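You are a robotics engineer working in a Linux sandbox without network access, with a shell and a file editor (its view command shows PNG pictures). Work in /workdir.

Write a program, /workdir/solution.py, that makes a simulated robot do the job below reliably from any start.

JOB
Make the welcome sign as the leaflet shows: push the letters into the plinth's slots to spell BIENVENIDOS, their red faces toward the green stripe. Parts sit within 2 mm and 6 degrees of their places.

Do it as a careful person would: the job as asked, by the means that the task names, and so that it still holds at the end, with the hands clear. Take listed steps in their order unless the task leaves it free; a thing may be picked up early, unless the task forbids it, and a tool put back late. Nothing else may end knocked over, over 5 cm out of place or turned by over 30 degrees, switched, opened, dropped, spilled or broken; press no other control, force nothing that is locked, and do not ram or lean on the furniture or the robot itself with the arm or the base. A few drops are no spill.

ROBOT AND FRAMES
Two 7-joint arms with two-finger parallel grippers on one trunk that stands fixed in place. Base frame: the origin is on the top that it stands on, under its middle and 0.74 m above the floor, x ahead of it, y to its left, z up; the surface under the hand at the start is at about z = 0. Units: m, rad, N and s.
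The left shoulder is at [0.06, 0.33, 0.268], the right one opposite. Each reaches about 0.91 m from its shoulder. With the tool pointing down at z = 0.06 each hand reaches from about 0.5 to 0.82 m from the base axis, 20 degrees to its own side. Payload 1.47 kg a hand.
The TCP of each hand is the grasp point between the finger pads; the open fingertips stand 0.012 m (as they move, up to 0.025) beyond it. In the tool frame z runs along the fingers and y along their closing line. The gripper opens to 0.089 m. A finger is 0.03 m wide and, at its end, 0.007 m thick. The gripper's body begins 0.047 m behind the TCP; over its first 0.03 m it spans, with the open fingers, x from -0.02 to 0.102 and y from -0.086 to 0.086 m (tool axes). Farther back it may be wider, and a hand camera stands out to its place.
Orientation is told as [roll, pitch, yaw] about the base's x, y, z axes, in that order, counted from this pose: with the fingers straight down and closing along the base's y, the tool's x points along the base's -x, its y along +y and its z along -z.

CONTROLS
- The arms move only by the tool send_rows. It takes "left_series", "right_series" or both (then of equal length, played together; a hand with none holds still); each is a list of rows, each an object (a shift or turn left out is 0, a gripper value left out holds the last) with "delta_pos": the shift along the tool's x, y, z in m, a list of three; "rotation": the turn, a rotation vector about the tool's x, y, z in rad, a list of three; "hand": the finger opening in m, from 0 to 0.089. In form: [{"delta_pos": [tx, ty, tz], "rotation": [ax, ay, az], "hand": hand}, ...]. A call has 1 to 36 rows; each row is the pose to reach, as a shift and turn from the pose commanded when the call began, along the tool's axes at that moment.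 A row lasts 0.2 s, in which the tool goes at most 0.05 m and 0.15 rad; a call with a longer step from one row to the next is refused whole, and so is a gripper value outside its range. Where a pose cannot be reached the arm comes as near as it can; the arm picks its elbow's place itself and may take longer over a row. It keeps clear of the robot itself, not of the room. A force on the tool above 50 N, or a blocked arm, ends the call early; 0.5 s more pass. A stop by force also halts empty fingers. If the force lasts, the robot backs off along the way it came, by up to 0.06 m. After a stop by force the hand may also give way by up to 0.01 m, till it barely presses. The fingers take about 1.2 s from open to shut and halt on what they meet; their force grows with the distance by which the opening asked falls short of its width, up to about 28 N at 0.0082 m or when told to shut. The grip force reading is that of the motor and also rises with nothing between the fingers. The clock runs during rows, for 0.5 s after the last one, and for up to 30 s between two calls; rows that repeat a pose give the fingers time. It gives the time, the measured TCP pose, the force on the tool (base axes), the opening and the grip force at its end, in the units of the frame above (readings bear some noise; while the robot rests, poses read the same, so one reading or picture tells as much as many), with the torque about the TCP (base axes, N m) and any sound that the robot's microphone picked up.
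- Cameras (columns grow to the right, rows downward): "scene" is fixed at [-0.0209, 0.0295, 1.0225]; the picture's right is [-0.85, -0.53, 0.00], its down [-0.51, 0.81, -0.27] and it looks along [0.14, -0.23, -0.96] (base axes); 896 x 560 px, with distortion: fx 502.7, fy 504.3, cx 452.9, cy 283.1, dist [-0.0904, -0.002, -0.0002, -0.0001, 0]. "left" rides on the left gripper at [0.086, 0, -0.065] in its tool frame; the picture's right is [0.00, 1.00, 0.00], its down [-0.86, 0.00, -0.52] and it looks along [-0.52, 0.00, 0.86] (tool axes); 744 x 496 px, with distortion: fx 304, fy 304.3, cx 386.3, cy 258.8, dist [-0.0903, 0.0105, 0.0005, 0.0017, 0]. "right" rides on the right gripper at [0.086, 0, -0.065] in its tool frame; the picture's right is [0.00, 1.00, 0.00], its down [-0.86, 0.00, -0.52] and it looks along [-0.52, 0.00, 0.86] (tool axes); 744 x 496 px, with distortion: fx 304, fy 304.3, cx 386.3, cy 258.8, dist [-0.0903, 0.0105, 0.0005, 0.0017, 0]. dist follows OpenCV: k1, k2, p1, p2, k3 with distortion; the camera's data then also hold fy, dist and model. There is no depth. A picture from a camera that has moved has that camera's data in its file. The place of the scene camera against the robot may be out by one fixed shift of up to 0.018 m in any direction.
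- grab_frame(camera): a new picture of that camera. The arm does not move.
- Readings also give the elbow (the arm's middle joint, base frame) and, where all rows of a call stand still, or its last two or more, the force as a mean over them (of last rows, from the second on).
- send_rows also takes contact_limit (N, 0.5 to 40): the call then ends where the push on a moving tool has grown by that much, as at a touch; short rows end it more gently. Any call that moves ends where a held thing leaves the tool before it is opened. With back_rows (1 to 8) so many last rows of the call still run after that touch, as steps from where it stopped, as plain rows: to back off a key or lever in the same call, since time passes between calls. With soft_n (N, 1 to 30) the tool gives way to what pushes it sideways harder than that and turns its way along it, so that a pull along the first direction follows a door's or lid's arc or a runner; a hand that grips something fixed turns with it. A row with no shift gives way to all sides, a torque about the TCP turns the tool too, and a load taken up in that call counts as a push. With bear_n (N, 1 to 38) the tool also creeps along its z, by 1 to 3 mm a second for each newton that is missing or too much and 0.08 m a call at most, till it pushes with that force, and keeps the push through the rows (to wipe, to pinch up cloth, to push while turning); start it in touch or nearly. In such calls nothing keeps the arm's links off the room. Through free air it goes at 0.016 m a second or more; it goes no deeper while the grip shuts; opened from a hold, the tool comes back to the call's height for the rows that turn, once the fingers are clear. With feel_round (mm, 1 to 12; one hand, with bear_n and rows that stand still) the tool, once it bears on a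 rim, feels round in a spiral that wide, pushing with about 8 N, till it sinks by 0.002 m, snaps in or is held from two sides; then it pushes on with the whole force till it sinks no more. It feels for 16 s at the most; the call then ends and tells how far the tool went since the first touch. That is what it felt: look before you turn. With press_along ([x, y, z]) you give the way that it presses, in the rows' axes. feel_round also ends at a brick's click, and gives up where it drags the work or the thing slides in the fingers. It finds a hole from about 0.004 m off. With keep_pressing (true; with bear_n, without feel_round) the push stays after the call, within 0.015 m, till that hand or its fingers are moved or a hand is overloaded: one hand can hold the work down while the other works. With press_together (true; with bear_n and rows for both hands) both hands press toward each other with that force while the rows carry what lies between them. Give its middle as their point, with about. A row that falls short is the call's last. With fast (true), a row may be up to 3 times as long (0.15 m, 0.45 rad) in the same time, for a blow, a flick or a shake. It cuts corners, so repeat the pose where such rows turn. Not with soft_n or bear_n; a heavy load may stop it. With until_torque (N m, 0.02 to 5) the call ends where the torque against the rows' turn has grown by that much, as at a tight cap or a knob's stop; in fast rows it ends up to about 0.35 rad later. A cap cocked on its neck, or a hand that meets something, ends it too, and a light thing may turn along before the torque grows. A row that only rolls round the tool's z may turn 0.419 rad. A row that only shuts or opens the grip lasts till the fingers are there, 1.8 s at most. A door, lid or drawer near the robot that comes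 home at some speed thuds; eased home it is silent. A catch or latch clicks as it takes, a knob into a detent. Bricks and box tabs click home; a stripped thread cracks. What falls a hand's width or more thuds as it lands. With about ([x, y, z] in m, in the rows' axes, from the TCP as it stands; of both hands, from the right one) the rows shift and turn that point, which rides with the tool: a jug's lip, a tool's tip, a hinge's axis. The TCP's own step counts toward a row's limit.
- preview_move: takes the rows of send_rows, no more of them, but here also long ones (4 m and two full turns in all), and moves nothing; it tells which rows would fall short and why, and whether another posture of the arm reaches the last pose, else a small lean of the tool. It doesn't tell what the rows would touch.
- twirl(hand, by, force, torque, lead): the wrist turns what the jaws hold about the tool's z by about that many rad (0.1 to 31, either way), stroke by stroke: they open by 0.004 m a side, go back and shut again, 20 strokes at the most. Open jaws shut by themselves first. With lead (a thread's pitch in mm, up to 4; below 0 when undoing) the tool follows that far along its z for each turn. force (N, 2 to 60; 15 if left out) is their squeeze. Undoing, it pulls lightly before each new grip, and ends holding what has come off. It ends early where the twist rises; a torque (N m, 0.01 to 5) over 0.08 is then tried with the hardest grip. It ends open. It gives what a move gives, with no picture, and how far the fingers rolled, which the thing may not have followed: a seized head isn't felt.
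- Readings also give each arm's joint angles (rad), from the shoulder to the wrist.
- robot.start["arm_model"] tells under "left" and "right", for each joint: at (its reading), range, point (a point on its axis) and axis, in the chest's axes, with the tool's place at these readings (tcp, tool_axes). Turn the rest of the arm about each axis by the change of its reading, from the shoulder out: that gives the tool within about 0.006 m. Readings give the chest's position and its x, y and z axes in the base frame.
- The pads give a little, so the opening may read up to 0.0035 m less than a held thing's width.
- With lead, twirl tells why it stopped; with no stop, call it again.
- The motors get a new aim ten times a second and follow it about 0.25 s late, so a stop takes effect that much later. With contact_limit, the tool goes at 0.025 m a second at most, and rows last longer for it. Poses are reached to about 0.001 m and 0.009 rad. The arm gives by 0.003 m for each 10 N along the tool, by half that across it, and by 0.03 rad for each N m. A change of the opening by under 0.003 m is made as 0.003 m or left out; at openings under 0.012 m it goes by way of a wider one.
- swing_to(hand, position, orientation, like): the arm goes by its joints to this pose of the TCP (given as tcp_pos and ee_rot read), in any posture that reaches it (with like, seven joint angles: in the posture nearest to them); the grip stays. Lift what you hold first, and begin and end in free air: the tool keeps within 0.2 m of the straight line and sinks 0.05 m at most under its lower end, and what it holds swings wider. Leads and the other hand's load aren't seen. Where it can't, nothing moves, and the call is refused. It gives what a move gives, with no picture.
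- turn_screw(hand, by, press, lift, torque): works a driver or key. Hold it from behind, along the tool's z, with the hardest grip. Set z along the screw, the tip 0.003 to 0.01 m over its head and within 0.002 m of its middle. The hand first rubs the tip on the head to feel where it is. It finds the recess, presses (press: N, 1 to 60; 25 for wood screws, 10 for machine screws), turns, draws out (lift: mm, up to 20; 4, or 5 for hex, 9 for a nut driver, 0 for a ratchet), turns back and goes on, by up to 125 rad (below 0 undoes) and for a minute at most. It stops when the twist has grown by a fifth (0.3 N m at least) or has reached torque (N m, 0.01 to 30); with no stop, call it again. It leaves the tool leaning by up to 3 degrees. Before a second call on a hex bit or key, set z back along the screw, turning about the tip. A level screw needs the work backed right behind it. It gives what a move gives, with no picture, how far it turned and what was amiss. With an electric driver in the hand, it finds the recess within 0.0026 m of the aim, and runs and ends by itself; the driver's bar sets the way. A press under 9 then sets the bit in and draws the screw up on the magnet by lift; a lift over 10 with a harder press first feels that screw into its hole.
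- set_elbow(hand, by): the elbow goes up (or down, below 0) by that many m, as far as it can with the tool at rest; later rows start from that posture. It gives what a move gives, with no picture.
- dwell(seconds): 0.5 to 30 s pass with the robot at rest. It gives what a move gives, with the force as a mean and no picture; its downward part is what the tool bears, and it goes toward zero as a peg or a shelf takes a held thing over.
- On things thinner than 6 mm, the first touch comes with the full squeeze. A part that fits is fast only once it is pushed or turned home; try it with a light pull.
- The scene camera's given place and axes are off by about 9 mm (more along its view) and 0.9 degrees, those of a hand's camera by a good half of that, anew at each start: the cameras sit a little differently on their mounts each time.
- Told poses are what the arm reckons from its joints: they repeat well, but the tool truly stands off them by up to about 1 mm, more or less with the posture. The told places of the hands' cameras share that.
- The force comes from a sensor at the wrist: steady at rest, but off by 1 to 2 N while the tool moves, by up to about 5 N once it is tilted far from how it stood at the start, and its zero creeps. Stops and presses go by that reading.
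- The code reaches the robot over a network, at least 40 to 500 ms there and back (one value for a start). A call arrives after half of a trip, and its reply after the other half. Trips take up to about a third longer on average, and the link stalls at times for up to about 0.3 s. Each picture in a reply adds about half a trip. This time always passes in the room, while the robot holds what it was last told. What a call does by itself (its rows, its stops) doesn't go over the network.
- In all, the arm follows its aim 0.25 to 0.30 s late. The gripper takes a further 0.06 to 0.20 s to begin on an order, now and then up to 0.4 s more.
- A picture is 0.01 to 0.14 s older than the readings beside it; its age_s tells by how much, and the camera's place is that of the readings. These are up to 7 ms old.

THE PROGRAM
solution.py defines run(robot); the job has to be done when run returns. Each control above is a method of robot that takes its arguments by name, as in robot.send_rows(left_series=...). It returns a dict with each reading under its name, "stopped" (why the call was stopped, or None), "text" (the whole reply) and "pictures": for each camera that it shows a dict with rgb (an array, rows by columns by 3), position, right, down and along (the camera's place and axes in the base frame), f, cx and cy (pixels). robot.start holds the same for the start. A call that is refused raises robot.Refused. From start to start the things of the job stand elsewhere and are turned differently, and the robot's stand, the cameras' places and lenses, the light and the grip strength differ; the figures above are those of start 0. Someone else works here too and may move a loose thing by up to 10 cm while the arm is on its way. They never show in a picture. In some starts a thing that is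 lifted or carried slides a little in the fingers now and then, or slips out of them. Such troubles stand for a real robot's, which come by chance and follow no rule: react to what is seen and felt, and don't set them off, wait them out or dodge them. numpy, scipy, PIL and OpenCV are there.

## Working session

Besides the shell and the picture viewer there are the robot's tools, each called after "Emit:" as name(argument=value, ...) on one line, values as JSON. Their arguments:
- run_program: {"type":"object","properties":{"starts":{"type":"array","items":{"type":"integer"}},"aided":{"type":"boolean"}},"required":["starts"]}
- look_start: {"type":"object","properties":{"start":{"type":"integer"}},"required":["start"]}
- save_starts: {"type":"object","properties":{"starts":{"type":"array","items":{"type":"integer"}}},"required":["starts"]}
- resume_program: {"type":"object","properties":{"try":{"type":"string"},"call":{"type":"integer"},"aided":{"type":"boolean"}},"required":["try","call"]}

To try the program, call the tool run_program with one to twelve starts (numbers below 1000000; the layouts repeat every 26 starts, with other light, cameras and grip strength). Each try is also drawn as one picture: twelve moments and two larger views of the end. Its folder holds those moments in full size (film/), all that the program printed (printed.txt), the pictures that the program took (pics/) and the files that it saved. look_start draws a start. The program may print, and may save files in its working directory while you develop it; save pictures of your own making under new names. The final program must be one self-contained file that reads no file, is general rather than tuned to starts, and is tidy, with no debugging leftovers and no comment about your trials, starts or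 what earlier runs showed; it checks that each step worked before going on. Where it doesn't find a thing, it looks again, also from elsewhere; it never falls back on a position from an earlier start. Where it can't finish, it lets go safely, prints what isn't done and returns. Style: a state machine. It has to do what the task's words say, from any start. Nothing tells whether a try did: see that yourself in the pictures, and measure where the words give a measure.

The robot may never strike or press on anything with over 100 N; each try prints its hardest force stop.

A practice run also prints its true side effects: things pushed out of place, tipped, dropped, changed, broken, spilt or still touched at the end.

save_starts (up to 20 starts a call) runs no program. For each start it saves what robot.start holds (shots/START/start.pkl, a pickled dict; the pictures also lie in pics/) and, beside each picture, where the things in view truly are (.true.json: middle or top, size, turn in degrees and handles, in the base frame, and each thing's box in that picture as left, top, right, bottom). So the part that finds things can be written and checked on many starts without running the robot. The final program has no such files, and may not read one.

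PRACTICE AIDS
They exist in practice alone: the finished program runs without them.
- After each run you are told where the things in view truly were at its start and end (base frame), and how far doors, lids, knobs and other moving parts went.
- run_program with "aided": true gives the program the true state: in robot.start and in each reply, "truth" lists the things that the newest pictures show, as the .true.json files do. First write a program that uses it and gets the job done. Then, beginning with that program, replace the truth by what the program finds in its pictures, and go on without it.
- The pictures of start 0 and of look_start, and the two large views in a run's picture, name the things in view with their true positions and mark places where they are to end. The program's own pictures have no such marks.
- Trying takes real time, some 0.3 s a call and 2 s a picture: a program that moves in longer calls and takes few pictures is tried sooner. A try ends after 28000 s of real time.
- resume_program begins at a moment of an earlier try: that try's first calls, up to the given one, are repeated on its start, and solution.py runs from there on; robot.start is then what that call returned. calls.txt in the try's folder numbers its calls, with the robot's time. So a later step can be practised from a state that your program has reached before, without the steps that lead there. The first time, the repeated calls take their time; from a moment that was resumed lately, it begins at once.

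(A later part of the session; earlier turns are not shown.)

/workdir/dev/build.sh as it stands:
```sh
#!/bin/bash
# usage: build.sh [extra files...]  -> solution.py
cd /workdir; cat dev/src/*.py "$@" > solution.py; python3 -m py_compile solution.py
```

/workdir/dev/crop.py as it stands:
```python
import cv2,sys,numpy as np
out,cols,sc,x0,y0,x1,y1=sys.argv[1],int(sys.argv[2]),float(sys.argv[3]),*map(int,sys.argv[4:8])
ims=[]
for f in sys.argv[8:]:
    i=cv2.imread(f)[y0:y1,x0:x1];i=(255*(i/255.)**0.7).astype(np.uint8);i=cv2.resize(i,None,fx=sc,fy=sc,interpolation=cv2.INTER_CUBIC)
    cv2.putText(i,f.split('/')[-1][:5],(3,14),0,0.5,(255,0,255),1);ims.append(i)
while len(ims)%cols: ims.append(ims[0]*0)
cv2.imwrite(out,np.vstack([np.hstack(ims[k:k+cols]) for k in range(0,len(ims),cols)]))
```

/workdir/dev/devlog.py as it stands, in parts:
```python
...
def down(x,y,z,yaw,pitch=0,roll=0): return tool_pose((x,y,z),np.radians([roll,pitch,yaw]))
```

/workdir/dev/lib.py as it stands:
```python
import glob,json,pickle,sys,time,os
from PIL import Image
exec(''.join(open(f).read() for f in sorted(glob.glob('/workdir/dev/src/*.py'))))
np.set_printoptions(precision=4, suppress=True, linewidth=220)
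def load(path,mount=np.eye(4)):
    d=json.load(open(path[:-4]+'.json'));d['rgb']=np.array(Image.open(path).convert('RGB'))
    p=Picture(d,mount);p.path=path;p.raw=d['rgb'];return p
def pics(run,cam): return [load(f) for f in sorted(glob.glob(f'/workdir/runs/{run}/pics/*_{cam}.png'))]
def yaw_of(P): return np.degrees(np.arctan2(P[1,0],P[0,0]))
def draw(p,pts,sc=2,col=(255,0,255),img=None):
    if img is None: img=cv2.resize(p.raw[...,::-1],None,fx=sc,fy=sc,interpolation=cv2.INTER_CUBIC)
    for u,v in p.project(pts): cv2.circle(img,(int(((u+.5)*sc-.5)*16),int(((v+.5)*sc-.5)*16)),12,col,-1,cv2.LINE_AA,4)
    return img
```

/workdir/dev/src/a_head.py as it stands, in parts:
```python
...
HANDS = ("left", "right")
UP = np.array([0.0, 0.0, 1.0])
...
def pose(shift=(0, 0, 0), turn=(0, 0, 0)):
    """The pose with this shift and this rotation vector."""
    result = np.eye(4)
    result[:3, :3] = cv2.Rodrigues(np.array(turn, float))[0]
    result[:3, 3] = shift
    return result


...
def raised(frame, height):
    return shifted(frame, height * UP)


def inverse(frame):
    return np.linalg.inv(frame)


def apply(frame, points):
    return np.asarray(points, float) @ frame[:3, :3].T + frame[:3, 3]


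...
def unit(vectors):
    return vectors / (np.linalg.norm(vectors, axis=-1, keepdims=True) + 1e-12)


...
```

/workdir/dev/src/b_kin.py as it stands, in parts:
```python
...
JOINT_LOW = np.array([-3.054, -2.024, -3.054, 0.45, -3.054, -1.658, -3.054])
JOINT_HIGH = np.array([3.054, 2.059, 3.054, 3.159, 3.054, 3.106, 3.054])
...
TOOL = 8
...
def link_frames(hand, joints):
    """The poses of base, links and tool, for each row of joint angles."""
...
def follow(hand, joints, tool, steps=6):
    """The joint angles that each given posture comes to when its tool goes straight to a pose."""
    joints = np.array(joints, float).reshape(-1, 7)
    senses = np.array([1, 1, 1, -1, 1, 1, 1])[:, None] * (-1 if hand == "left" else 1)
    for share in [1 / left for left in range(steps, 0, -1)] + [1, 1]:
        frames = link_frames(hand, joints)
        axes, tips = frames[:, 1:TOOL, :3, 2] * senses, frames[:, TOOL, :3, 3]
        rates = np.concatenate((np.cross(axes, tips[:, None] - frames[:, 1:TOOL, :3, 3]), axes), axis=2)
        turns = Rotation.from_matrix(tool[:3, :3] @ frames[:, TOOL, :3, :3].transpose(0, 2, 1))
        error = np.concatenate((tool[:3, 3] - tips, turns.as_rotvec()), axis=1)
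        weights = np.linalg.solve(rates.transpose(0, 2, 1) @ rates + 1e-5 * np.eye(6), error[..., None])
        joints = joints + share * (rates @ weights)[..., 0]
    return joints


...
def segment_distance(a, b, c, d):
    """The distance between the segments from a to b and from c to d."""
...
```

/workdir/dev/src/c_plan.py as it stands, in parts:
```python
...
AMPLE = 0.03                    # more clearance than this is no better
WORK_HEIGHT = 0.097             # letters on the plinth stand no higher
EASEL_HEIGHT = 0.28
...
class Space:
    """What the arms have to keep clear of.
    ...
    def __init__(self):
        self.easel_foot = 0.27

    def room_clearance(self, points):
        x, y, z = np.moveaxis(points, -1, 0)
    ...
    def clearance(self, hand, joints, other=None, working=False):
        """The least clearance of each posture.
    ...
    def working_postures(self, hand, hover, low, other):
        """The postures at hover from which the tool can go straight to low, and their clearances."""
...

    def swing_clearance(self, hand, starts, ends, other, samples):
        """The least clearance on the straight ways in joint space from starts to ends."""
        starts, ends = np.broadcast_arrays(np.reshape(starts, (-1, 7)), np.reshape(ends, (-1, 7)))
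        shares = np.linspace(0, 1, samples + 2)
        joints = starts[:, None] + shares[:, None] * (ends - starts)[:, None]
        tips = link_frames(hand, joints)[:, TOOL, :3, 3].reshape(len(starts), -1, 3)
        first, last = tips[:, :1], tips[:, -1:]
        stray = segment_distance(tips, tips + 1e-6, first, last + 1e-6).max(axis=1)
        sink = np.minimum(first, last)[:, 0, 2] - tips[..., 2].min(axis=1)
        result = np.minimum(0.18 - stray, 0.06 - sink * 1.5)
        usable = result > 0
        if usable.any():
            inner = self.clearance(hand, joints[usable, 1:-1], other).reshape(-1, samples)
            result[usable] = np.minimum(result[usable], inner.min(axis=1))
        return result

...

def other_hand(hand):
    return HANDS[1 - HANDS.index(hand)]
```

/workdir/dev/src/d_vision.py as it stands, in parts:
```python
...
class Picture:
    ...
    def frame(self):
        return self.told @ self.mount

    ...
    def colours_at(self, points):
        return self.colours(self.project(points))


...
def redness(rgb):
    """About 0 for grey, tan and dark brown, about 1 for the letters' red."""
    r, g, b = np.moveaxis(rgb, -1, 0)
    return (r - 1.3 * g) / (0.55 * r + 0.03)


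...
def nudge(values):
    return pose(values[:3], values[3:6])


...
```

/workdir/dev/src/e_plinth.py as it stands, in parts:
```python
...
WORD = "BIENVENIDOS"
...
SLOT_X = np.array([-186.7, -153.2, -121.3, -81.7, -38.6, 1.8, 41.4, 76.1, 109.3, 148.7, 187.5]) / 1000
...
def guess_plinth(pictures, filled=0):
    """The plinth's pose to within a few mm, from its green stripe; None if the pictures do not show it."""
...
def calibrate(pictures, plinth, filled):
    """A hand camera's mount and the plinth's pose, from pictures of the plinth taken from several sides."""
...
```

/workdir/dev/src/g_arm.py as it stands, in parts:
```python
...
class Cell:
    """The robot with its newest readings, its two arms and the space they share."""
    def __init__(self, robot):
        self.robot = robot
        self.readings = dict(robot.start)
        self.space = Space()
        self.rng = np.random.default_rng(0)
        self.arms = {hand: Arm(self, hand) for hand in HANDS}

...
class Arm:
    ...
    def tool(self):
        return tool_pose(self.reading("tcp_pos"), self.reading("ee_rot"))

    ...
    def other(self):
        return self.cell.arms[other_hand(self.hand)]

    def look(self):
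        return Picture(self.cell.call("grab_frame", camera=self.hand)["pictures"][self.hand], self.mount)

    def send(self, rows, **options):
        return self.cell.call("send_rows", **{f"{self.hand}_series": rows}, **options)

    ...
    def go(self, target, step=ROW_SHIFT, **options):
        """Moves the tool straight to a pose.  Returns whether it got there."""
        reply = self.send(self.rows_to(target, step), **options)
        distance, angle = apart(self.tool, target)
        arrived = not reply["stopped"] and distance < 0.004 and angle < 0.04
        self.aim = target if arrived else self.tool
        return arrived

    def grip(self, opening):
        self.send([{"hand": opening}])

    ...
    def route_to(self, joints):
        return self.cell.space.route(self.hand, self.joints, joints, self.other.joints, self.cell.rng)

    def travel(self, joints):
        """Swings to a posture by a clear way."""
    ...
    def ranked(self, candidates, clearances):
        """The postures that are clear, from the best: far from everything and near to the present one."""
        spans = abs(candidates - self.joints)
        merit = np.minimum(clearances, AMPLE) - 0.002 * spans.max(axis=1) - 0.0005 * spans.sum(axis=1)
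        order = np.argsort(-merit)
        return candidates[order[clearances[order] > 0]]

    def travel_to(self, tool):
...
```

```bash
cd /workdir; sed -n '20,62p' runs/011_start20/printed.txt | cut -c1-220; python3 dev/crop.py dev/m1.png 6 1.6 316 130 456 400 $(ls runs/011_start20/pics/*right.png | tail -n +6 | head -12)
```

```text
   #20 pic right
mount [-0.0062  0.0024  0.0025 -0.0092  0.0064  0.0194] [ 0.2326 -0.1867  0.038 ]
B
   #21 44.3 swing r [174.3 -519.9 185.1] [0.0 -0.1 89.7] F[0.1, 0.2, 0.0] g30.0 q[0.2,-1.6,-0.9,2.8,-0.9,1.8,1.5]  
   #22 45.5 send_ r [175.3 -519.6 105.2] [0.2 0.0 89.8] F[0.0, 0.1, 0.3] g30.0   
   #23 47.3 send_ r [175.1 -519.4 74.8] [0.2 0.0 89.8] F[-0.1, 0.5, 0.1] g30.0  cont=8 
   #24 48.7 send_ r [175.1 -519.4 74.8] [0.2 0.0 89.8] F[-0.1, 0.5, 0.1] g9.2   
   #25 50.2 send_ r [175.3 -520.0 95.0] [0.2 0.0 89.8] F[0.3, 0.1, -0.5] g9.2   
   #26 51.4 send_ r [175.3 -519.8 184.9] [0.2 0.1 89.8] F[0.3, 0.4, -0.3] g9.2   
   #27 pic right ('b', [0.175, -0.521, 0.153], 1, [0.117, 0.19])
   #28 54.1 swing r [231.1 0.4 184.9] [0.1 0.0 90.2] F[-0.1, 0.1, -0.2] g9.2 q[0.8,-0.3,0.3,2.5,0.1,1.0,2.6]  
   #29 pic right ('b', [0.231, 0.0, 0.154], 0, [0.117, 0.19])
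plinth [ 0.0567 -0.2769  0.0152] [ 0.      0.     -0.0005] 190
target [ 0.2309 -0.      0.095 ]
   #30 55.4 send_ r [230.7 -0.3 114.4] [0.1 0.0 90.1] F[0.1, 0.2, -0.4] g9.2   
   #31 pic right ('b', [0.231, -0.001, 0.083], 0, [0.046, 0.12])
   #32 58.4 send_ r [231.1 0.6 94.5] [0.1 0.0 90.2] F[-0.1, 0.5, 1.9] g9.2  cont=5 
   #33 60.6 send_ r [230.8 0.6 94.5] [-0.1 -0.1 90.2] F[-1.0, -0.2, 11.8] g8.9  bear=10 soft=1 
   #34 pic right ('b', [0.231, 0.0, 0.063], 0, [0.027, 0.1])
   #35 63.0 send_ r [230.8 0.6 94.4] [-0.2 -0.1 90.6] F[1.2, -0.2, 10.7] g8.9  bear=12 soft=1 
   #36 pic right ('b', [0.231, 0.0, 0.063], 0, [0.027, 0.1])
   #37 63.9 send_ r [230.8 0.6 94.4] [-0.2 -0.1 90.6] F[1.1, 0.4, 9.7] g8.9   
   #38 pic right ('b', [0.231, 0.0, 0.063], 0, [0.027, 0.1])
   #39 65.8 send_ r [230.6 0.5 94.4] [-0.1 0.0 90.6] F[0.3, 0.1, -0.3] g29.6   
   #40 pic right ('b', [0.231, 0.0, 0.063], 0, [0.027, 0.1])
   #41 66.8 send_ r [228.9 -2.5 129.5] [0.3 0.2 90.6] F[0.2, -0.1, -0.2] g29.6   
   #42 pic right
   #43 68.3 send_ r [228.9 -2.4 129.4] [0.4 0.2 90.1] F[0.2, 0.1, -0.3] g0.0   
   #44 70.0 send_ r [229.9 -1.6 123.6] [0.4 0.2 90.1] F[0.0, 0.4, 0.1] g0.0  cont=4 the force on the tool changed by as much as was asked
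   #45 72.2 send_ r [230.2 -0.4 124.1] [-0.1 0.1 90.2] F[-0.9, -1.6, 9.5] g0.0  bear=10 
   #46 74.4 send_ r [231.0 0.1 124.0] [-0.1 0.1 90.2] F[-2.3, -5.2, 20.2] g0.0  bear=20 
   #47 76.6 send_ r [231.9 1.5 124.2] [-0.3 0.1 90.2] F[-2.9, -9.0, 31.0] g0.0  bear=30 
   #48 78.8 send_ r [232.3 1.6 124.2] [-0.4 0.0 90.2] F[-3.2, -10.0, 36.6] g0.0  bear=38 
   #49 79.5 send_ r [229.6 -0.9 123.5] [0.2 -0.3 90.2] F[-0.5, -2.1, 13.7] g0.0   
   #50 pic right
   #51 81.5 send_ r [229.5 -0.8 123.5] [0.1 -0.3 90.3] F[-0.1, 0.1, -0.2] g30.0   
   #52 82.3 send_ r [229.4 -3.1 87.5] [0.3 0.6 90.7] F[0.0, -0.2, -0.3] g30.0   
   #53 83.7 send_ r [229.7 -3.1 88.8] [0.1 0.6 90.7] F[1.8, -0.2, 0.0] g8.9   
   #54 85.7 send_ r [229.6 -2.7 91.7] [0.4 1.0 90.7] F[0.4, -0.2, -0.5] g8.9  cont=3 the force on the tool changed by as much as was asked
   #55 pic right ('b', [0.23, 0.0, 0.066], 1, [0.03, 0.103])
   #56 87.5 send_ r [229.6 -3.2 90.9] [-0.1 -0.2 90.3] F[-0.5, -0.7, -0.5] g9.2  cont=5 the force on the tool changed by as much as was asked
   #57 88.7 send_ r [229.4 -1.6 91.3] [-0.1 -0.2 90.3] F[-0.1, 0.1, -0.3] g29.6   
   #58 90.0 send_ r [230.8 0.2 195.5] [-0.1 -0.2 90.2] F[0.4, -0.2, -0.3] g29.6   
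```

View /workdir/dev/m1.png

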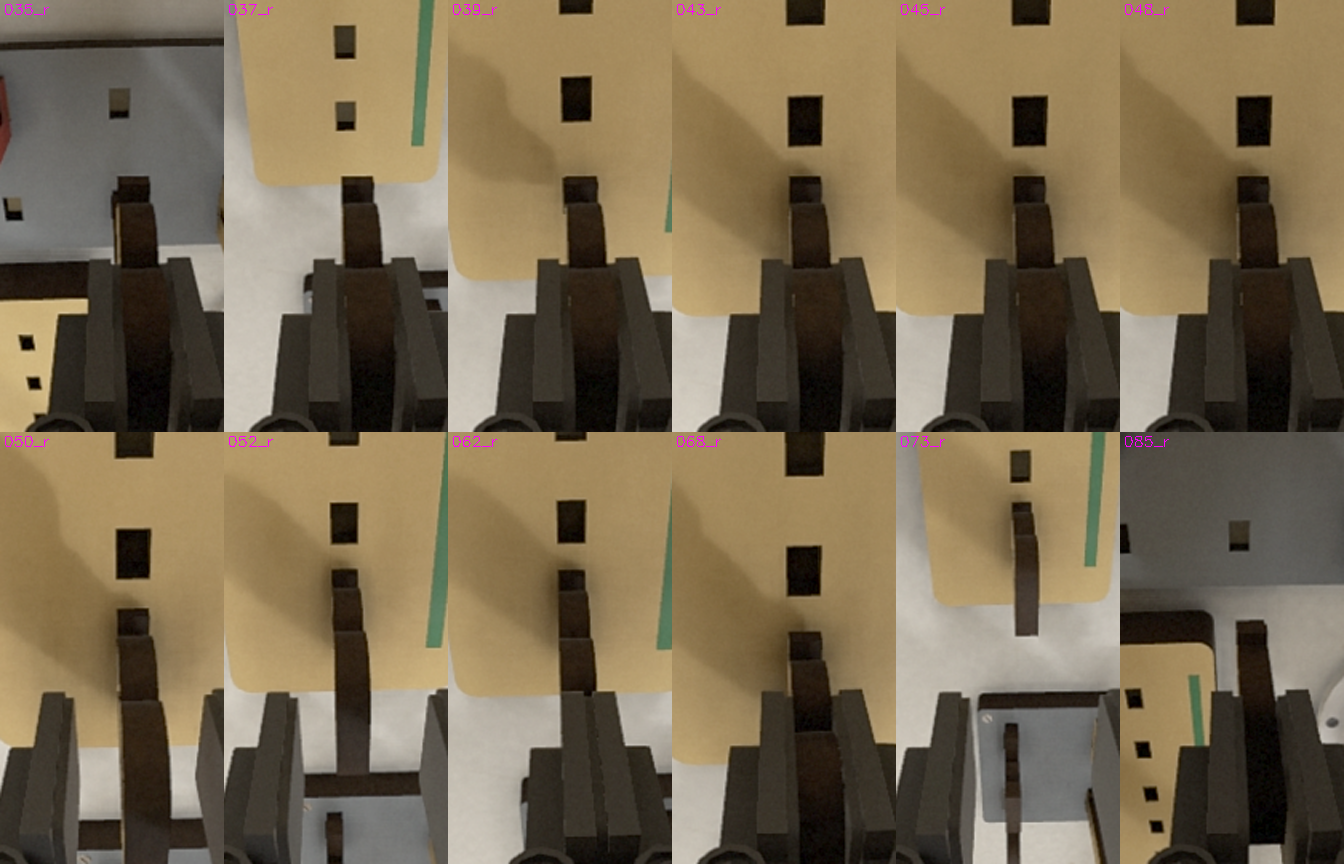

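```bash
cd /workdir; cat > /tmp/t7.py <<'EOF'
exec(open('/workdir/dev/lib.py').read())
cal=pickle.load(open('/tmp/cal.pkl','rb'))
racks={'right':{'B':(.175,-.52),'N':(.115,-.46),'E':(.235,-.52),'I':(.175,-.46),'D':(.115,-.52)},'left':{'I':(.175,.21),'E':(.235,.15),'V':(.115,.21),'N':(.175,.15),'O':(.235,.21),'S':(.115,.15)}}
acc={}
S=8000
X,Z=np.meshgrid(np.arange(-0.025,0.025,1/S),np.arange(0.066,-0.006,-1/S))
for run in ['008_start9','008_start30','008_start44']:
  for cam in HANDS:
    ps=pics(run,cam);M,P,v=cal[run,cam]
    for k in (2,3):
      p=ps[k];p.mount=M@nudge(v[10+6*(k-1):])
      for n,(x,y) in racks[cam].items():
        if run.endswith('44'): x-=0.05
        F=pose((x,y,0.0193),(0,0,-np.pi/2))
        eye=apply(inverse(F),p.frame[:3,3]);w=(-eye[1]/np.linalg.norm(eye)**2)**3
        if w<=0: continue
        r=np.clip(redness(p.colours_at(apply(F,np.stack((X,X*0-0.0045,Z),-1)))),0,1.2)
        a=acc.setdefault(n,[0,0]);a[0]=a[0]+w*r;a[1]+=w
ims=[]
for n in 'BIENVDOS':
    i=cv2.cvtColor(np.clip(acc[n][0]/acc[n][1]*200,0,255).astype(np.uint8),cv2.COLOR_GRAY2BGR)
    for g in range(-25,26,5): cv2.line(i,((g+25)*8,0),((g+25)*8,999),(255,0,255) if g==0 else (160,100,0),1)
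    for g in range(-5,66,5): cv2.line(i,(0,(66-g)*8),(999,(66-g)*8),(255,0,255) if g%30==0 else (160,100,0),1)
    ims.append(i)
pickle.dump({n:a[0]/a[1] for n,a in acc.items()},open('/workdir/dev/glyphs.pkl','wb'))
cv2.imwrite('dev/m1.png',np.vstack((np.hstack(ims[:4]),np.hstack(ims[4:]))))
# racks from above
ims=[]
for run in ['008_start9','008_start30']:
  for cam,yc in (('left',0.18),('right',-0.49)):
    ps=pics(run,cam);M,P,v=cal[run,cam]
    for k in (4,):
      p=ps[k];p.mount=M@nudge(v[10+6*(k-1):])
      Y,X=np.meshgrid(yc+np.arange(0.07,-0.07,-1/3000),0.175+np.arange(0.1,-0.1,-1/3000))
      i=np.clip(p.colours_at(np.stack((X,Y,X*0+0.018),-1))*300,0,255).astype(np.uint8)[...,::-1].copy()
      for g in (-80,80): cv2.line(i,(0,(100-g)*3),(999,(100-g)*3),(255,0,255),1)
      for g in (-50,50): cv2.line(i,((70-g)*3,0),((70-g)*3,999),(255,0,255),1)
      ims.append(i)
cv2.imwrite('dev/m2.png',np.hstack(ims))
EOF
python3 /tmp/t7.py
```

```text
(no output)
```

View /workdir/dev/m1.png

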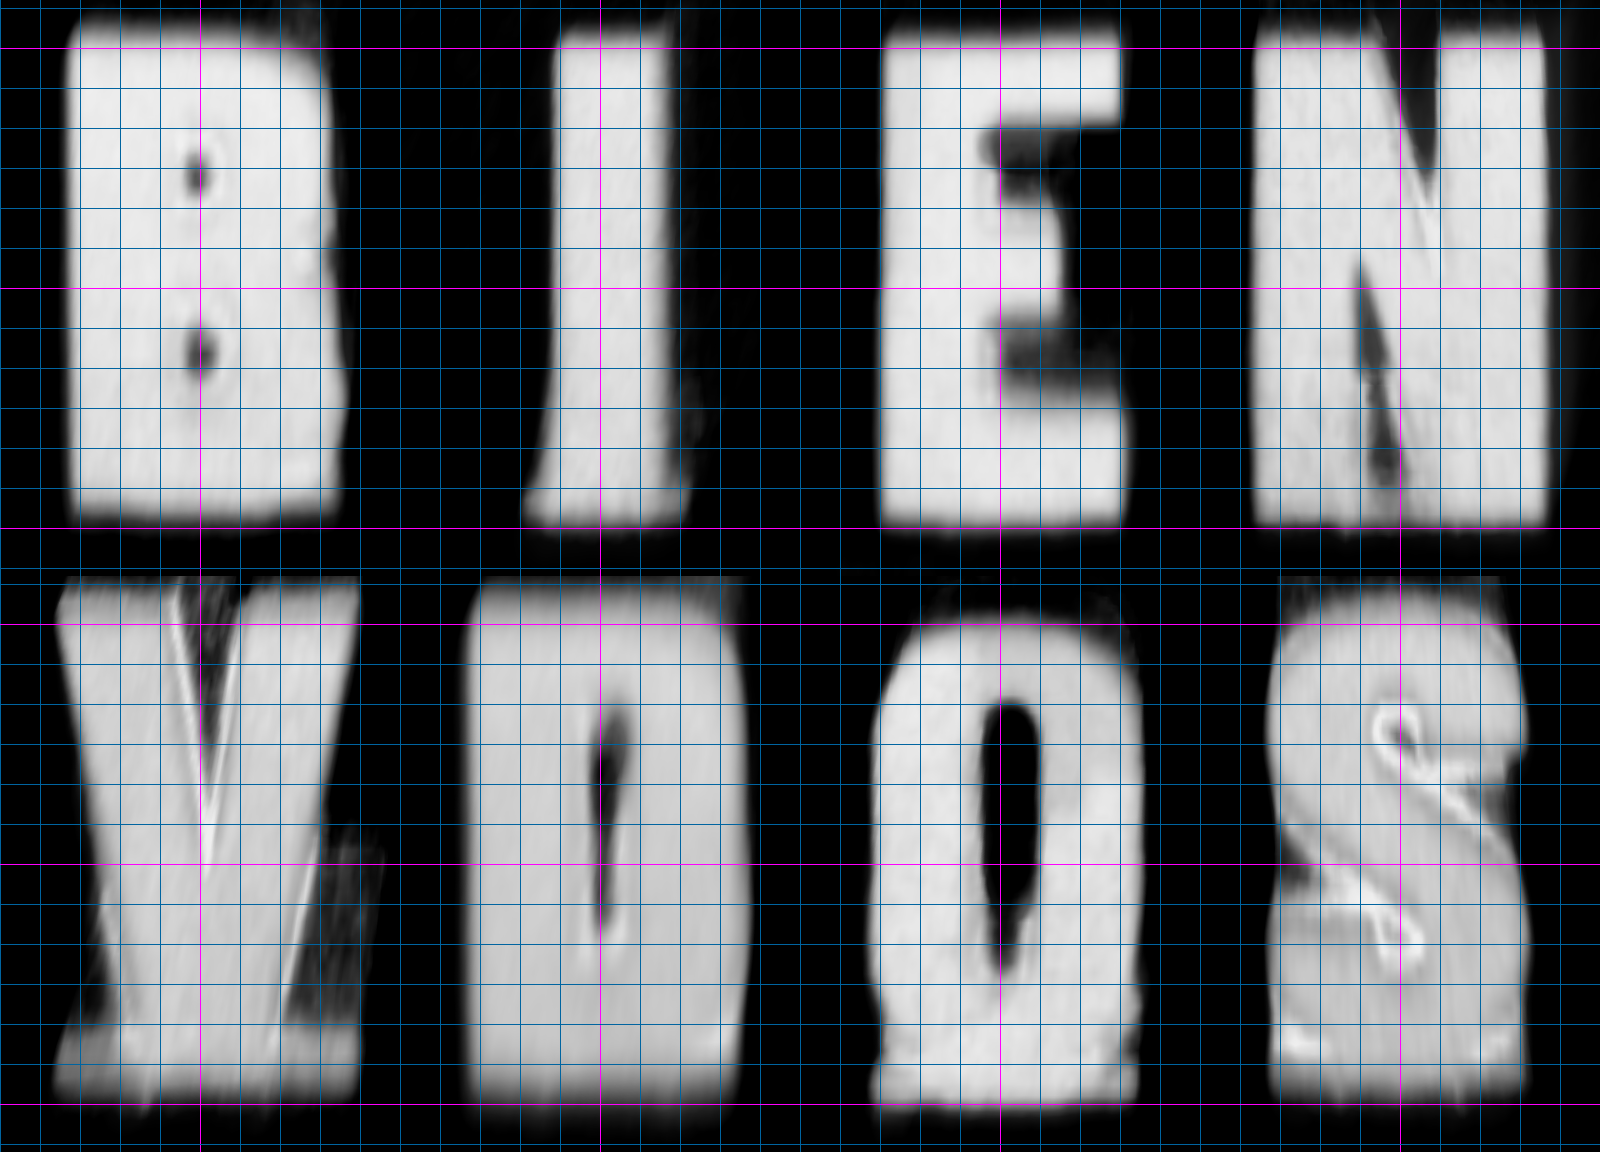

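View /workdir/dev/m2.png

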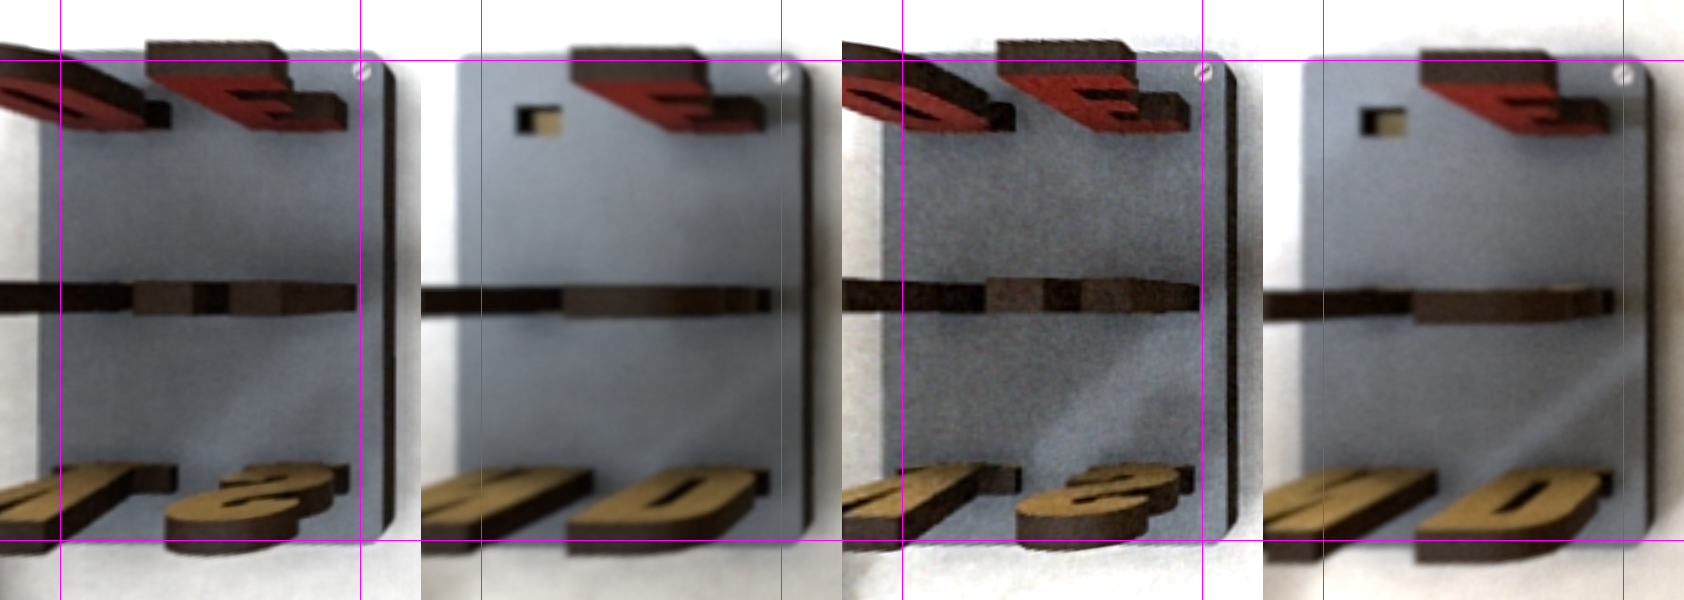

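```bash
cd /workdir; python3 - <<'EOF'
s=open('dev/src/c_plan.py').read()
a=s.index("    def swing_clearance(");b=s.index("def other_hand")
s=s[:a]+'''    def swings(self, hand, starts, ends, other, samples):
        """The least clearance and the cost of each straight way in joint space from starts to ends.

        A way is cheap if the joints turn little and the tool stays low, upright and over the bench.
        """
        starts, ends = np.broadcast_arrays(np.reshape(starts, (-1, 7)), np.reshape(ends, (-1, 7)))
        shares = np.linspace(0, 1, samples + 2)
        joints = starts[:, None] + shares[:, None] * (ends - starts)[:, None]
        tools = link_frames(hand, joints)[:, TOOL].reshape(len(starts), -1, 4, 4)
        tips = tools[..., :3, 3]
        first, last = tips[:, :1], tips[:, -1:]
        stray = segment_distance(tips, tips + 1e-6, first, last + 1e-6).max(axis=1)
        sink = np.minimum(first, last)[:, 0, 2] - tips[..., 2].min(axis=1)
        clearances = np.minimum(0.18 - stray, 0.06 - sink * 1.5)
        usable = clearances > 0
        if usable.any():
            inner = self.clearance(hand, joints[usable, 1:-1], other).reshape(-1, samples)
            clearances[usable] = np.minimum(clearances[usable], inner.min(axis=1))
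        x, y, z = np.moveaxis(tips, -1, 0)
        astray = sum(np.maximum(beyond, 0) for beyond in (z - 0.2, 0.13 - x, x - self.easel_foot, abs(y) - 0.55))
        spans = abs(ends - starts)
        effort = 0.5 + spans.max(axis=1) + 0.1 * spans.sum(axis=1)
        return clearances, effort * (1 + (12 * astray + 2 * (1 + tools[..., 2, 2])).mean(axis=1))

    def route(self, hand, start, goal, other):
        """The postures to swing through from start to goal, the goal included; or None."""
        wanted = min(0.016, *(self.clearance(hand, (start, goal), other) - 0.004))
        (clearance,), (cost,) = self.swings(hand, start, goal, other, 30)
        if clearance > wanted and cost < 3 + abs(goal - start).max():
            return [goal]
        for count in (70, 140, 280):
            nodes = np.vstack((start, goal, self.via_postures(hand, start, goal, other, count)))
            i, j = np.triu_indices(len(nodes), 1)
            tried = (abs(nodes[i] - nodes[j]).max(axis=1) < 2.4) | (i < 2)
            i, j = i[tried], j[tried]
            graph = np.zeros((len(nodes), len(nodes)))
            for part in np.array_split(np.arange(len(i)), len(i) // 500 + 1):
                clearances, costs = self.swings(hand, nodes[i[part]], nodes[j[part]], other, 3)
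                graph[i[part], j[part]] = costs * (clearances > wanted)
            while True:
                onward = dijkstra(graph, directed=False, indices=1, return_predecessors=True)[1]
                if onward[0] < 0:
                    break
                way = [0]
                while way[-1] != 1:
                    way.append(onward[way[-1]])
                way = np.array(way)
                blocked = self.swings(hand, nodes[way[:-1]], nodes[way[1:]], other, 24)[0] <= wanted
                if not blocked.any():
                    return list(nodes[way[1:]])
                graph[way[:-1][blocked], way[1:][blocked]] = graph[way[1:][blocked], way[:-1][blocked]] = 0
        return None

    def via_postures(self, hand, start, goal, other, count):
        """Clear postures from about the way between two others, most of them low and upright."""
        rng, draws = self.rng, count * 40
        shares = np.clip(rng.uniform(-0.2, 1.2, (draws, 1)) + rng.normal(0, 0.2, (draws, 7)), 0, 1)
        spread = rng.uniform(0.1, 0.2 + count / 250, (draws, 1))
        vias = start + shares * (goal - start) + rng.normal(0, spread, shares.shape)
        low = vias[:count * 10]
        tools = link_frames(hand, low)[:, TOOL]
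        righting = np.cross(tools[:, :3, 2], -UP) * rng.uniform(0.7, 1.1, (len(low), 1))
        tools[:, :3, :3] = Rotation.from_rotvec(righting).as_matrix() @ tools[:, :3, :3]
        tools[:, 0, 3] = np.clip(tools[:, 0, 3], 0.15, self.easel_foot + 0.02)
        tools[:, 2, 3] = rng.uniform(0.195, 0.26, len(low))
        groups = []
        for group, share in ((follow(hand, low, tools, 3), 0.6), (vias[count * 10:], 0.4)):
            group = np.clip(group, JOINT_LOW + 0.2, JOINT_HIGH - 0.2)
            group = group[link_frames(hand, group)[:, TOOL, 2, 2] < 0][:count * 8]
            groups.append(group[self.clearance(hand, group, other) > 0.02][:int(count * share)])
        return np.vstack(groups)


'''+s[b:]
s=s.replace("        self.easel_foot = 0.27\n","        self.easel_foot = 0.27\n        self.rng = np.random.default_rng(0)\n").replace("WORK_HEIGHT = 0.097 ","WORK_HEIGHT = 0.1   ")
open('dev/src/c_plan.py','w').write(s)
s=open('dev/src/b_kin.py').read()
s=s.replace('''when its tool goes straight to a pose."""''','''when its tool goes straight to a pose (or each to its own)."""''').replace("tool[:3, :3] @ frames","tool[..., :3, :3] @ frames").replace("(tool[:3, 3] - tips, turns","(tool[..., :3, 3] - tips, turns")
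open('dev/src/b_kin.py','w').write(s)
s=open('dev/src/g_arm.py').read()
s=s.replace("        self.rng = np.random.default_rng(0)\n","").replace(", self.cell.rng)",")")
open('dev/src/g_arm.py','w').write(s)
EOF
cat > /tmp/t8.py <<'EOF'
exec(open('/workdir/dev/lib.py').read())
GR=pose((0,0,0.051))@np.diag([1,-1,-1,1.])
PARK=np.array([-2.3,-0.1,0,2.0,0,1.25,0.8])
sp=Space()
def pair(h,g,s):
    q1,c1=sp.working_postures(h,raised(g,0.19-g[2,3]),g,PARK);q2,c2=sp.working_postures(h,raised(s,0.19-s[2,3]),s,PARK)
    if not len(q1) or not len(q2): return None
    d=abs(q1[:,None]-q2)
    m=np.minimum(c1,.02)[:,None]+np.minimum(c2,.02)-0.005*d.max(2)-0.001*d.sum(2)
    i,j=np.unravel_index(m.argmax(),m.shape);return q1[i],q2[j],c1[i],c2[j]
for P in (pose((.226,-.156,.038),(0,0,-np.pi/2)),pose((.206,-.207,.038),(0,0,np.pi/2))):
  sp.easel_foot=P[0,3]+0.045
  for k,xy in enumerate([(.175,-.52),(.175,-.46),(.235,-.52),(.115,-.46),(.115,.21),(.235,.15),(.175,.15),(.175,.21),(.115,-.52),(.235,.21),(.115,.15)]):
    g=pose((*xy,.019),(0,0,-np.pi/2))@GR;s=P@pose((SLOT_X[k],0,0.001))@GR
    for h in HANDS:
        r=pair(h,g,s)
        if r is None: continue
        t=time.time();way=sp.route(h,r[0],r[1],PARK);t=time.time()-t
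        if way is None: print(WORD[k],h,'no way');continue
        w=np.array([r[0]]+way);q=np.concatenate([a+np.linspace(0,1,20)[:,None]*(b-a) for a,b in zip(w,w[1:])]);T=link_frames(h,q)[:,TOOL]
        print(WORD[k],h[0],'cl %.0f %.0f'%(r[2]*1e3,r[3]*1e3),'n',len(way),'zmax %.2f x %.2f..%.2f tilt %.0f t %.1f'%(T[:,2,3].max(),T[:,0,3].min(),T[:,0,3].max(),np.degrees(np.arccos(-T[:,2,2].max())),t),r[0].round(1),r[1].round(1))
EOF
python3 /tmp/t8.py
```

```text
B r cl 20 40 n 2 zmax 0.24 x 0.18..0.28 tilt 12 t 0.5 [ 0.1 -1.4 -0.8  2.8 -0.8  1.7  1.4] [ 0.8 -0.2  0.3  2.4  0.1  1.   2.6]
I r cl 20 33 n 1 zmax 0.23 x 0.17..0.33 tilt 7 t 0.0 [ 1.6  0.5 -2.7  2.6 -2.9 -1.  -2.8] [ 2.2  0.8 -1.6  2.  -2.3 -1.3 -1.3]
E r cl 20 40 n 2 zmax 0.23 x 0.23..0.31 tilt 3 t 0.4 [-0.6 -0.8 -0.2  2.8 -0.1  1.1  0.9] [-0.1 -0.8  1.   2.5  0.7  1.3  2. ]
N r cl 20 24 n 2 zmax 0.22 x 0.12..0.28 tilt 31 t 0.4 [-0.5 -0.7 -0.4  2.7  2.9 -1.1 -2.2] [-0.5  0.2  1.7  2.2  2.9 -1.  -0.2]
V l cl 9 30 n 1 zmax 0.22 x 0.12..0.23 tilt 14 t 0.0 [ 3.   1.  -2.5  2.8 -2.6 -1.3  1.6] [ 1.8  0.9 -1.2  1.4 -2.4 -1.4  2.2]
V r cl 10 24 n 1 zmax 0.20 x 0.11..0.23 tilt 4 t 0.0 [ 0.5  1.4  1.8  1.7 -1.3  1.8 -2.5] [-0.8  1.6  2.2  2.6 -1.   1.9 -2.8]
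E l cl 20 40 n 1 zmax 0.23 x 0.23..0.27 tilt 5 t 0.0 [ 1.1 -0.8 -0.3  2.8 -0.2  1.1 -0.6] [ 1.1  0.2  0.1  1.9 -0.   1.  -0.3]
E r cl 20 20 n 1 zmax 0.24 x 0.23..0.27 tilt 4 t 0.0 [ 1.3  0.2 -0.1  1.9  0.   1.   2.8] [ 1.3 -0.9 -0.4  2.8 -0.4  1.2  2.7]
N l cl 19 39 n 1 zmax 0.28 x 0.17..0.23 tilt 5 t 0.0 [ 2.1 -1.5 -0.8  2.8 -0.8  1.7  0.3] [ 1.8  0.4 -0.6  1.8  0.2  1.1 -0.4]
N r cl 20 25 n 2 zmax 0.21 x 0.15..0.24 tilt 5 t 0.4 [-1.3 -0.8  2.2  1.3 -2.5 -1.4 -0.7] [-0.8 -0.8  0.9  2.6 -2.5 -1.2 -1.9]
I l cl 20 33 n 2 zmax 0.29 x 0.17..0.32 tilt 57 t 0.3 [ 2.2 -0.9 -0.8  2.7  2.5 -1.3 -2.8] [ 1.9  0.5 -0.7  1.6  0.4  1.2 -0.5]
I r cl 20 21 n 2 zmax 0.28 x 0.17..0.26 tilt 59 t 0.3 [ 0.3  0.8  1.4  1.7 -0.8  1.3 -2.8] [-0.3 -0.5  0.6  2.5 -2.9 -1.  -1.5]
D r cl 20 20 n 1 zmax 0.21 x 0.12..0.23 tilt 1 t 0.0 [ 0.4 -1.2 -0.9  2.6  2.3 -1.5 -1.5] [ 1.1 -0.5 -0.5  2.6  2.9 -1.  -0.8]
O l cl 18 14 n 2 zmax 0.25 x 0.23..0.28 tilt 11 t 0.5 [ 1.7 -1.5 -0.8  2.8 -0.8  1.7 -0.1] [ 1.3  0.7  0.   1.1 -0.   1.3 -0.2]
O r cl 20 26 n 3 zmax 0.24 x 0.13..0.30 tilt 53 t 0.3 [ 1.9  0.5 -0.8  1.7  0.4  1.2  2.6] [ 1.8 -1.1 -0.8  2.7  2.4 -1.4 -0.1]
S r cl 20 17 n 3 zmax 0.27 x 0.11..0.32 tilt 54 t 0.3 [ 0.1  0.6  1.5  2.  -0.7  1.2 -2.8] [-0.7 -0.5  0.4  2.6 -2.9 -1.  -2. ]
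B r cl 20 21 n 1 zmax 0.21 x 0.17..0.21 tilt 2 t 0.0 [ 0.4  1.1 -2.1  2.6 -2.3 -1.5  2.4] [ 2.1  0.6 -2.7  2.6 -2.9 -1.1  0.7]
I r cl 20 21 n 1 zmax 0.20 x 0.17..0.21 tilt 1 t 0.0 [ 0.6  1.2 -2.3  2.7 -2.4 -1.5  2.5] [ 2.2  0.7 -2.7  2.7 -2.9 -1.1  0.9]
E r cl 20 18 n 1 zmax 0.21 x 0.21..0.25 tilt 3 t 0.0 [ 0.6  0.9 -2.   2.4 -2.3 -1.3  2.8] [ 2.5  0.6 -2.8  2.7 -2.9 -1.1  1.1]
N r cl 20 21 n 1 zmax 0.19 x 0.11..0.21 tilt 0 t 0.0 [ 0.9  0.8 -2.6  2.7 -2.7 -1.2  2.7] [ 2.4  0.7 -2.6  2.7 -2.7 -1.1  1.1]
V l cl 7 37 n 2 zmax 0.24 x 0.11..0.34 tilt 54 t 0.3 [-1.6  0.7  2.9  2.7  3.  -1.1  3. ] [-1.2 -0.6  2.4  1.5  0.4  1.2  2.6]
V r cl 8 23 n 3 zmax 0.27 x 0.12..0.31 tilt 55 t 0.3 [ 2.1  0.4 -0.8  1.8  0.3  1.1  2.8] [ 1.6 -0.7 -0.7  2.6  2.7 -1.1  2.8]
E l cl 20 23 n 2 zmax 0.22 x 0.16..0.24 tilt 16 t 0.4 [-2.9  0.9 -2.7  2.8  0.4  1.2 -1.1] [-2.9 -0.9 -1.7  1.7 -0.9  1.4 -2.8]
E r cl 20 24 n 2 zmax 0.22 x 0.21..0.28 tilt 10 t 0.4 [ 1.6  0.8 -0.7  1.1 -2.6 -1.4 -0.7] [ 2.2  1.  -2.3  2.6 -2.4 -1.4  1.1]
N l cl 20 23 n 2 zmax 0.23 x 0.18..0.27 tilt 11 t 0.5 [ 2.4  1.2 -2.2  2.6 -2.3 -1.5  1.3] [ 1.7  0.9 -1.   1.1 -2.4 -1.5 -0.7]
N r cl 20 36 n 2 zmax 0.24 x 0.15..0.22 tilt 8 t 0.4 [ 1.7  0.7 -0.6  1.2 -2.7 -1.3 -0.5] [ 2.4  1.  -2.2  2.6 -2.4 -1.4  1.3]
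I l cl 20 40 n 2 zmax 0.20 x 0.15..0.21 tilt 16 t 0.5 [ 2.3  1.1 -2.3  2.7 -2.4 -1.4  1.1] [ 1.7  0.7 -0.8  1.3 -2.7 -1.3 -0.7]
I r cl 20 24 n 2 zmax 0.22 x 0.13..0.21 tilt 6 t 0.4 [ 0.3  0.8  1.4  1.7 -0.8  1.3 -2.8] [ 0.3 -0.9  0.6  2.8  0.5  1.3 -1.1]
D r cl 20 23 n 1 zmax 0.21 x 0.11..0.30 tilt 2 t 0.0 [ 0.8  0.6 -2.4  2.5 -2.7 -1.1  2.8] [ 2.3  1.  -2.   2.4 -2.3 -1.4  1.5]
O l cl 20 28 n 3 zmax 0.21 x 0.21..0.25 tilt 12 t 0.4 [ 2.1  1.  -2.2  2.6 -2.4 -1.4  1. ] [ 1.8  0.4 -0.7  1.7 -2.8 -1.1 -0.7]
O r cl 20 35 n 2 zmax 0.20 x 0.14..0.23 tilt 14 t 0.4 [ 0.3  1.1  1.5  1.6 -1.1  1.5 -2.8] [ 0.2 -0.8  0.8  2.6  0.6  1.2 -1. ]
S l cl 20 21 n 2 zmax 0.24 x 0.12..0.23 tilt 9 t 0.4 [ 2.8  1.1 -2.3  2.7 -2.4 -1.5  1.5] [ 1.8  0.3 -0.8  1.9 -2.9 -1.1 -0.7]
S r cl 20 40 n 2 zmax 0.26 x 0.11..0.21 tilt 11 t 0.4 [ 0.1  0.7  1.6  2.  -0.8  1.3 -2.7] [-0.1 -0.8  1.   2.5  0.7  1.3 -1.1]
```

```bash
cd /workdir; cat > dev/exp4.py <<'EOF'
GRASP=pose((0,0,0.051))@np.diag([1,-1,-1,1.])
PARK=np.array([-2.3,-0.1,0,2.0,0,1.25,0.8])
def best(A,hover,low):
    q,c=A.cell.space.working_postures(A.hand,hover,low,A.other.joints)
    return A.ranked(q,c)[0]
def frame(o,x,z):
    F=pose(o);F[:3,:3]=np.column_stack((unit(np.array(x,float)),np.cross(unit(np.array(z,float)),unit(np.array(x,float))),unit(np.array(z,float))));return F
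def _run(robot):
    c=Cell(robot);L,R=c.arms['left'],c.arms['right']
    L.grip(0.03);R.grip(0.03)
    t=L.tool;L.go(raised(t,max(0,0.36-t[2,3])));L.go(down(0.3,0.05,0.33,0))
    L.travel_to(down(0.2,0.1,0.28,0));p1=L.look()
    P=guess_plinth([p1]);x,y=P[:2,3]
    c.space.easel_foot=max(apply(P,[(a,b,0) for a in(-.2225,.2225) for b in (-.045,.045)])[:,0])
    for A in (L,R):
        ps=[]
        for v in [(x+0.03,y+0.1,0.22,0),(x,y+0.1,0.2,90),(x-0.02,y+0.1,0.22,180)]:
            A.travel_to(down(*v));ps.append(A.look())
        A.mount,P,ag,v=calibrate(ps,guess_plinth(ps[:1]),0);print('mount',v[4:10],P[:3,3])
        if A is L: L.travel_to(down(0.28,0.25,0.3,0))
    for name,xy,A in [('B',(.175,-.52),R),('I',(.175,-.46),R),('E',(.235,-.52),R),('D',(.115,-.52),R),('N',(.175,.15),L),('V',(.115,.21),L),('O',(.235,.21),L),('S',(.115,.15),L)]:
      try:
        O=A.other;sg=1 if A is R else -1
        O.travel_to(down(0.28,sg*0.2,0.3,0))
        print(name);A.grip(0.03)
        g=pose((*xy,0.019),(0,0,-np.pi/2))@GRASP;h=raised(g,0.12)
        A.travel(best(A,h,g))
        A.go(raised(g,0.03));A.go(g,step=0.01,contact_limit=8);A.grip(0.0)
        A.go(raised(g,0.02),step=0.005);A.go(h);A.look();qh=A.joints
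        F=frame((0.26,0,0.22),(-sg,0,0),(0,-sg,1))
        A.travel_to(F@GRASP);A.look()
        E=F@frame((0,0,0.016),(0,0,-1),(0,1,0))
        O.grip(0.06)
        O.travel_to(E@pose((-0.04,0,-0.13)))
        O.go(E@pose((-0.045,0,-0.07)));O.look()
        O.go(E@pose((0,0,-0.05)));O.look()
        if name=='B':
            for dz in (0.02,0.0):
              for d in (0.035,0.025,0.018):
                if O.go(E@pose((dz,0,-d)),contact_limit=4): O.look();A.look()
        O.go(E@pose((0,0,-0.13)))
        A.travel(qh);A.go(h);A.go(raised(g,0.018));A.go(raised(g,-0.001),step=0.002,contact_limit=4)
        if A.tool[2,3]>g[2,3]+0.008: A.send([{}]*4,bear_n=10,feel_round=5);A.aim=A.tool
        A.look();A.grip(0.03);A.go(h)
      except Blocked as e: print('blocked',e);A.aim=A.tool
EOF
dev/build.sh dev/devlog.py dev/exp4.py
```

```text
(no output)
```

Emit:
run_program(starts=[0], aided=true)

```text
start 0: the program ran to its end; ended at 111 s after 79 calls; force stops 0; side effects: sg is still touched; picture: runs/012_start0/film.png
truly, at the start (base frame, m): sign plinth middle [0.244, -0.181, 0.019], turned -106.0 degrees; red letter b middle [0.175, -0.52, 0.043], turned -90.0 degrees; red letter i middle [0.175, 0.21, 0.043], turned -90.0 degrees; red letter e middle [0.235, 0.15, 0.043], turned -90.0 degrees; red letter n middle [0.115, -0.46, 0.043], turned -90.0 degrees; red letter v middle [0.115, 0.21, 0.043], turned -90.0 degrees; red letter e middle [0.235, -0.52, 0.043], turned -90.0 degrees; red letter n middle [0.175, 0.15, 0.043], turned -90.0 degrees; red letter i middle [0.175, -0.46, 0.043], turned -90.0 degrees; red letter d middle [0.115, -0.52, 0.043], turned -90.0 degrees; red letter o middle [0.235, 0.21, 0.043], turned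 -90.0 degrees; red letter s middle [0.115, 0.15, 0.043], turned -90.0 degrees; leaflet middle [0.504, -0.119, 0.133], turned -97.0 degrees
truly, at the end (base frame, m): sign plinth middle [0.244, -0.181, 0.019], turned -106.0 degrees; red letter b middle [0.366, -0.259, 0.005], turned -24.0 degrees; red letter i middle [0.175, 0.21, 0.043], turned -90.0 degrees; red letter e middle [0.235, 0.15, 0.043], turned -90.0 degrees; red letter n middle [0.115, -0.46, 0.043], turned -90.0 degrees; red letter v middle [0.115, 0.21, 0.043], turned -90.0 degrees; red letter e middle [0.331, -0.181, 0.005], turned -124.0 degrees; red letter n middle [0.175, 0.15, 0.043], turned -90.0 degrees; red letter i middle [0.294, -0.262, 0.005], turned -168.0 degrees; red letter d middle [0.197, -0.638, 0.179], turned -43.0 degrees; red letter o middle [0.235, 0.21, 0.043], turned -90.0 degrees; red letter s middle [0.115, 0.15, 0.043], turned -90.0 degrees; orange key middle [0.157, 0.455, 0.031], turned -90.0 degrees; leaflet middle [0.504, -0.119, 0.133], turned -97.0 degrees
70.1] [0.1 -0.1 90.0] F[0.0, -0.3, -0.2] g8.8   
   #57 84.3 send_ r [235.1 -519.6 90.1] [0.1 -0.1 90.0] F[-0.1, 0.1, -0.1] g8.8   
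   #58 85.7 send_ r [234.8 -520.0 190.3] [0.1 -0.1 89.9] F[-0.2, -0.2, -0.8] g8.8   
   #59 pic right ('e', [0.235, -0.52, 0.163], 0, [0.127, 0.2])
   #60 87.4 swing r [150.0 -501.6 199.4] [-0.9 0.5 83.0] F[0.1, -0.3, -0.2] g8.8 q[0.5,-1.0,-0.9,2.6,2.4,-1.4,-1.4]  
   #61 90.6 swing r [365.9 -128.8 202.9] [36.9 32.7 -95.2] F[-1.5, -1.4, 0.0] g8.8 q[0.5,-0.5,0.4,2.8,2.0,-0.1,-2.4]  
   !! swing_to was refused: it found no way there; nothing moved
blocked swing_to was refused: it found no way there; nothing moved
   #63 91.6 swing l [279.6 200.1 299.8] [-0.1 -0.1 0.0] F[0.3, 0.5, 0.3] g29.6 q[-0.7,-1.2,0.7,2.4,0.6,1.8,2.9]  
D
   #64 93.0 send_ r [366.0 -129.1 203.0] [36.9 32.7 -95.3] F[-1.5, -1.5, 0.1] g30.4    heard: thud
   #65 95.5 swing r [199.5 -388.4 209.7] [-2.6 4.9 142.1] F[-0.2, -0.2, -0.7] g30.4 q[0.7,-0.9,-0.5,2.7,2.7,-1.2,-2.0]  
   #66 97.3 swing r [114.6 -520.1 189.7] [-0.2 -0.1 90.0] F[-0.3, -0.4, -0.3] g30.4 q[-0.3,-0.6,-0.7,2.5,2.7,-1.1,-2.3]  
   #67 98.8 send_ r [114.8 -519.3 99.5] [-0.1 0.0 90.2] F[0.0, -0.2, 0.0] g30.4   
   #68 100.7 send_ r [114.9 -519.9 69.9] [-0.1 0.0 90.2] F[0.4, -0.3, 0.2] g30.4  cont=8 
   #69 102.1 send_ r [114.9 -519.8 69.9] [-0.1 0.0 90.2] F[0.1, -0.5, 0.2] g8.8   
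   #70 103.7 send_ r [114.9 -519.7 90.0] [-0.2 0.0 90.2] F[-0.2, -0.5, -0.4] g8.8   
   #71 105.1 send_ r [114.7 -519.9 190.4] [-0.2 0.0 90.2] F[-0.1, -0.4, -0.5] g8.8   
   #72 pic right ('d', [0.115, -0.52, 0.164], 0, [0.127, 0.2])
   #73 107.0 swing r [149.9 -489.7 229.3] [-0.4 0.1 66.8] F[-0.4, -0.4, -0.4] g8.8 q[-0.2,-0.6,-0.5,2.5,2.8,-1.2,-1.7]  
   #74 108.9 swing r [187.5 -621.8 197.9] [11.2 43.9 137.1] F[-2.3, 0.2, -0.5] g8.8 q[-0.3,-0.9,-0.5,3.0,1.8,-0.6,-2.0]  
   !! swing_to was refused: it found no way there; nothing moved
blocked swing_to was refused: it found no way there; nothing moved
   !! swing_to was refused: it found no way there; nothing moved
blocked swing_to was refused: it found no way there; nothing moved
   !! swing_to was refused: it found no way there; nothing moved
blocked swing_to was refused: it found no way there; nothing moved
   !! swing_to was refused: it found no way there; nothing moved
blocked swing_to was refused: it found no way there; nothing moved
   !! swing_to was refused: it found no way there; nothing moved
blocked swing_to was refused: it found no way there; nothing moved
```

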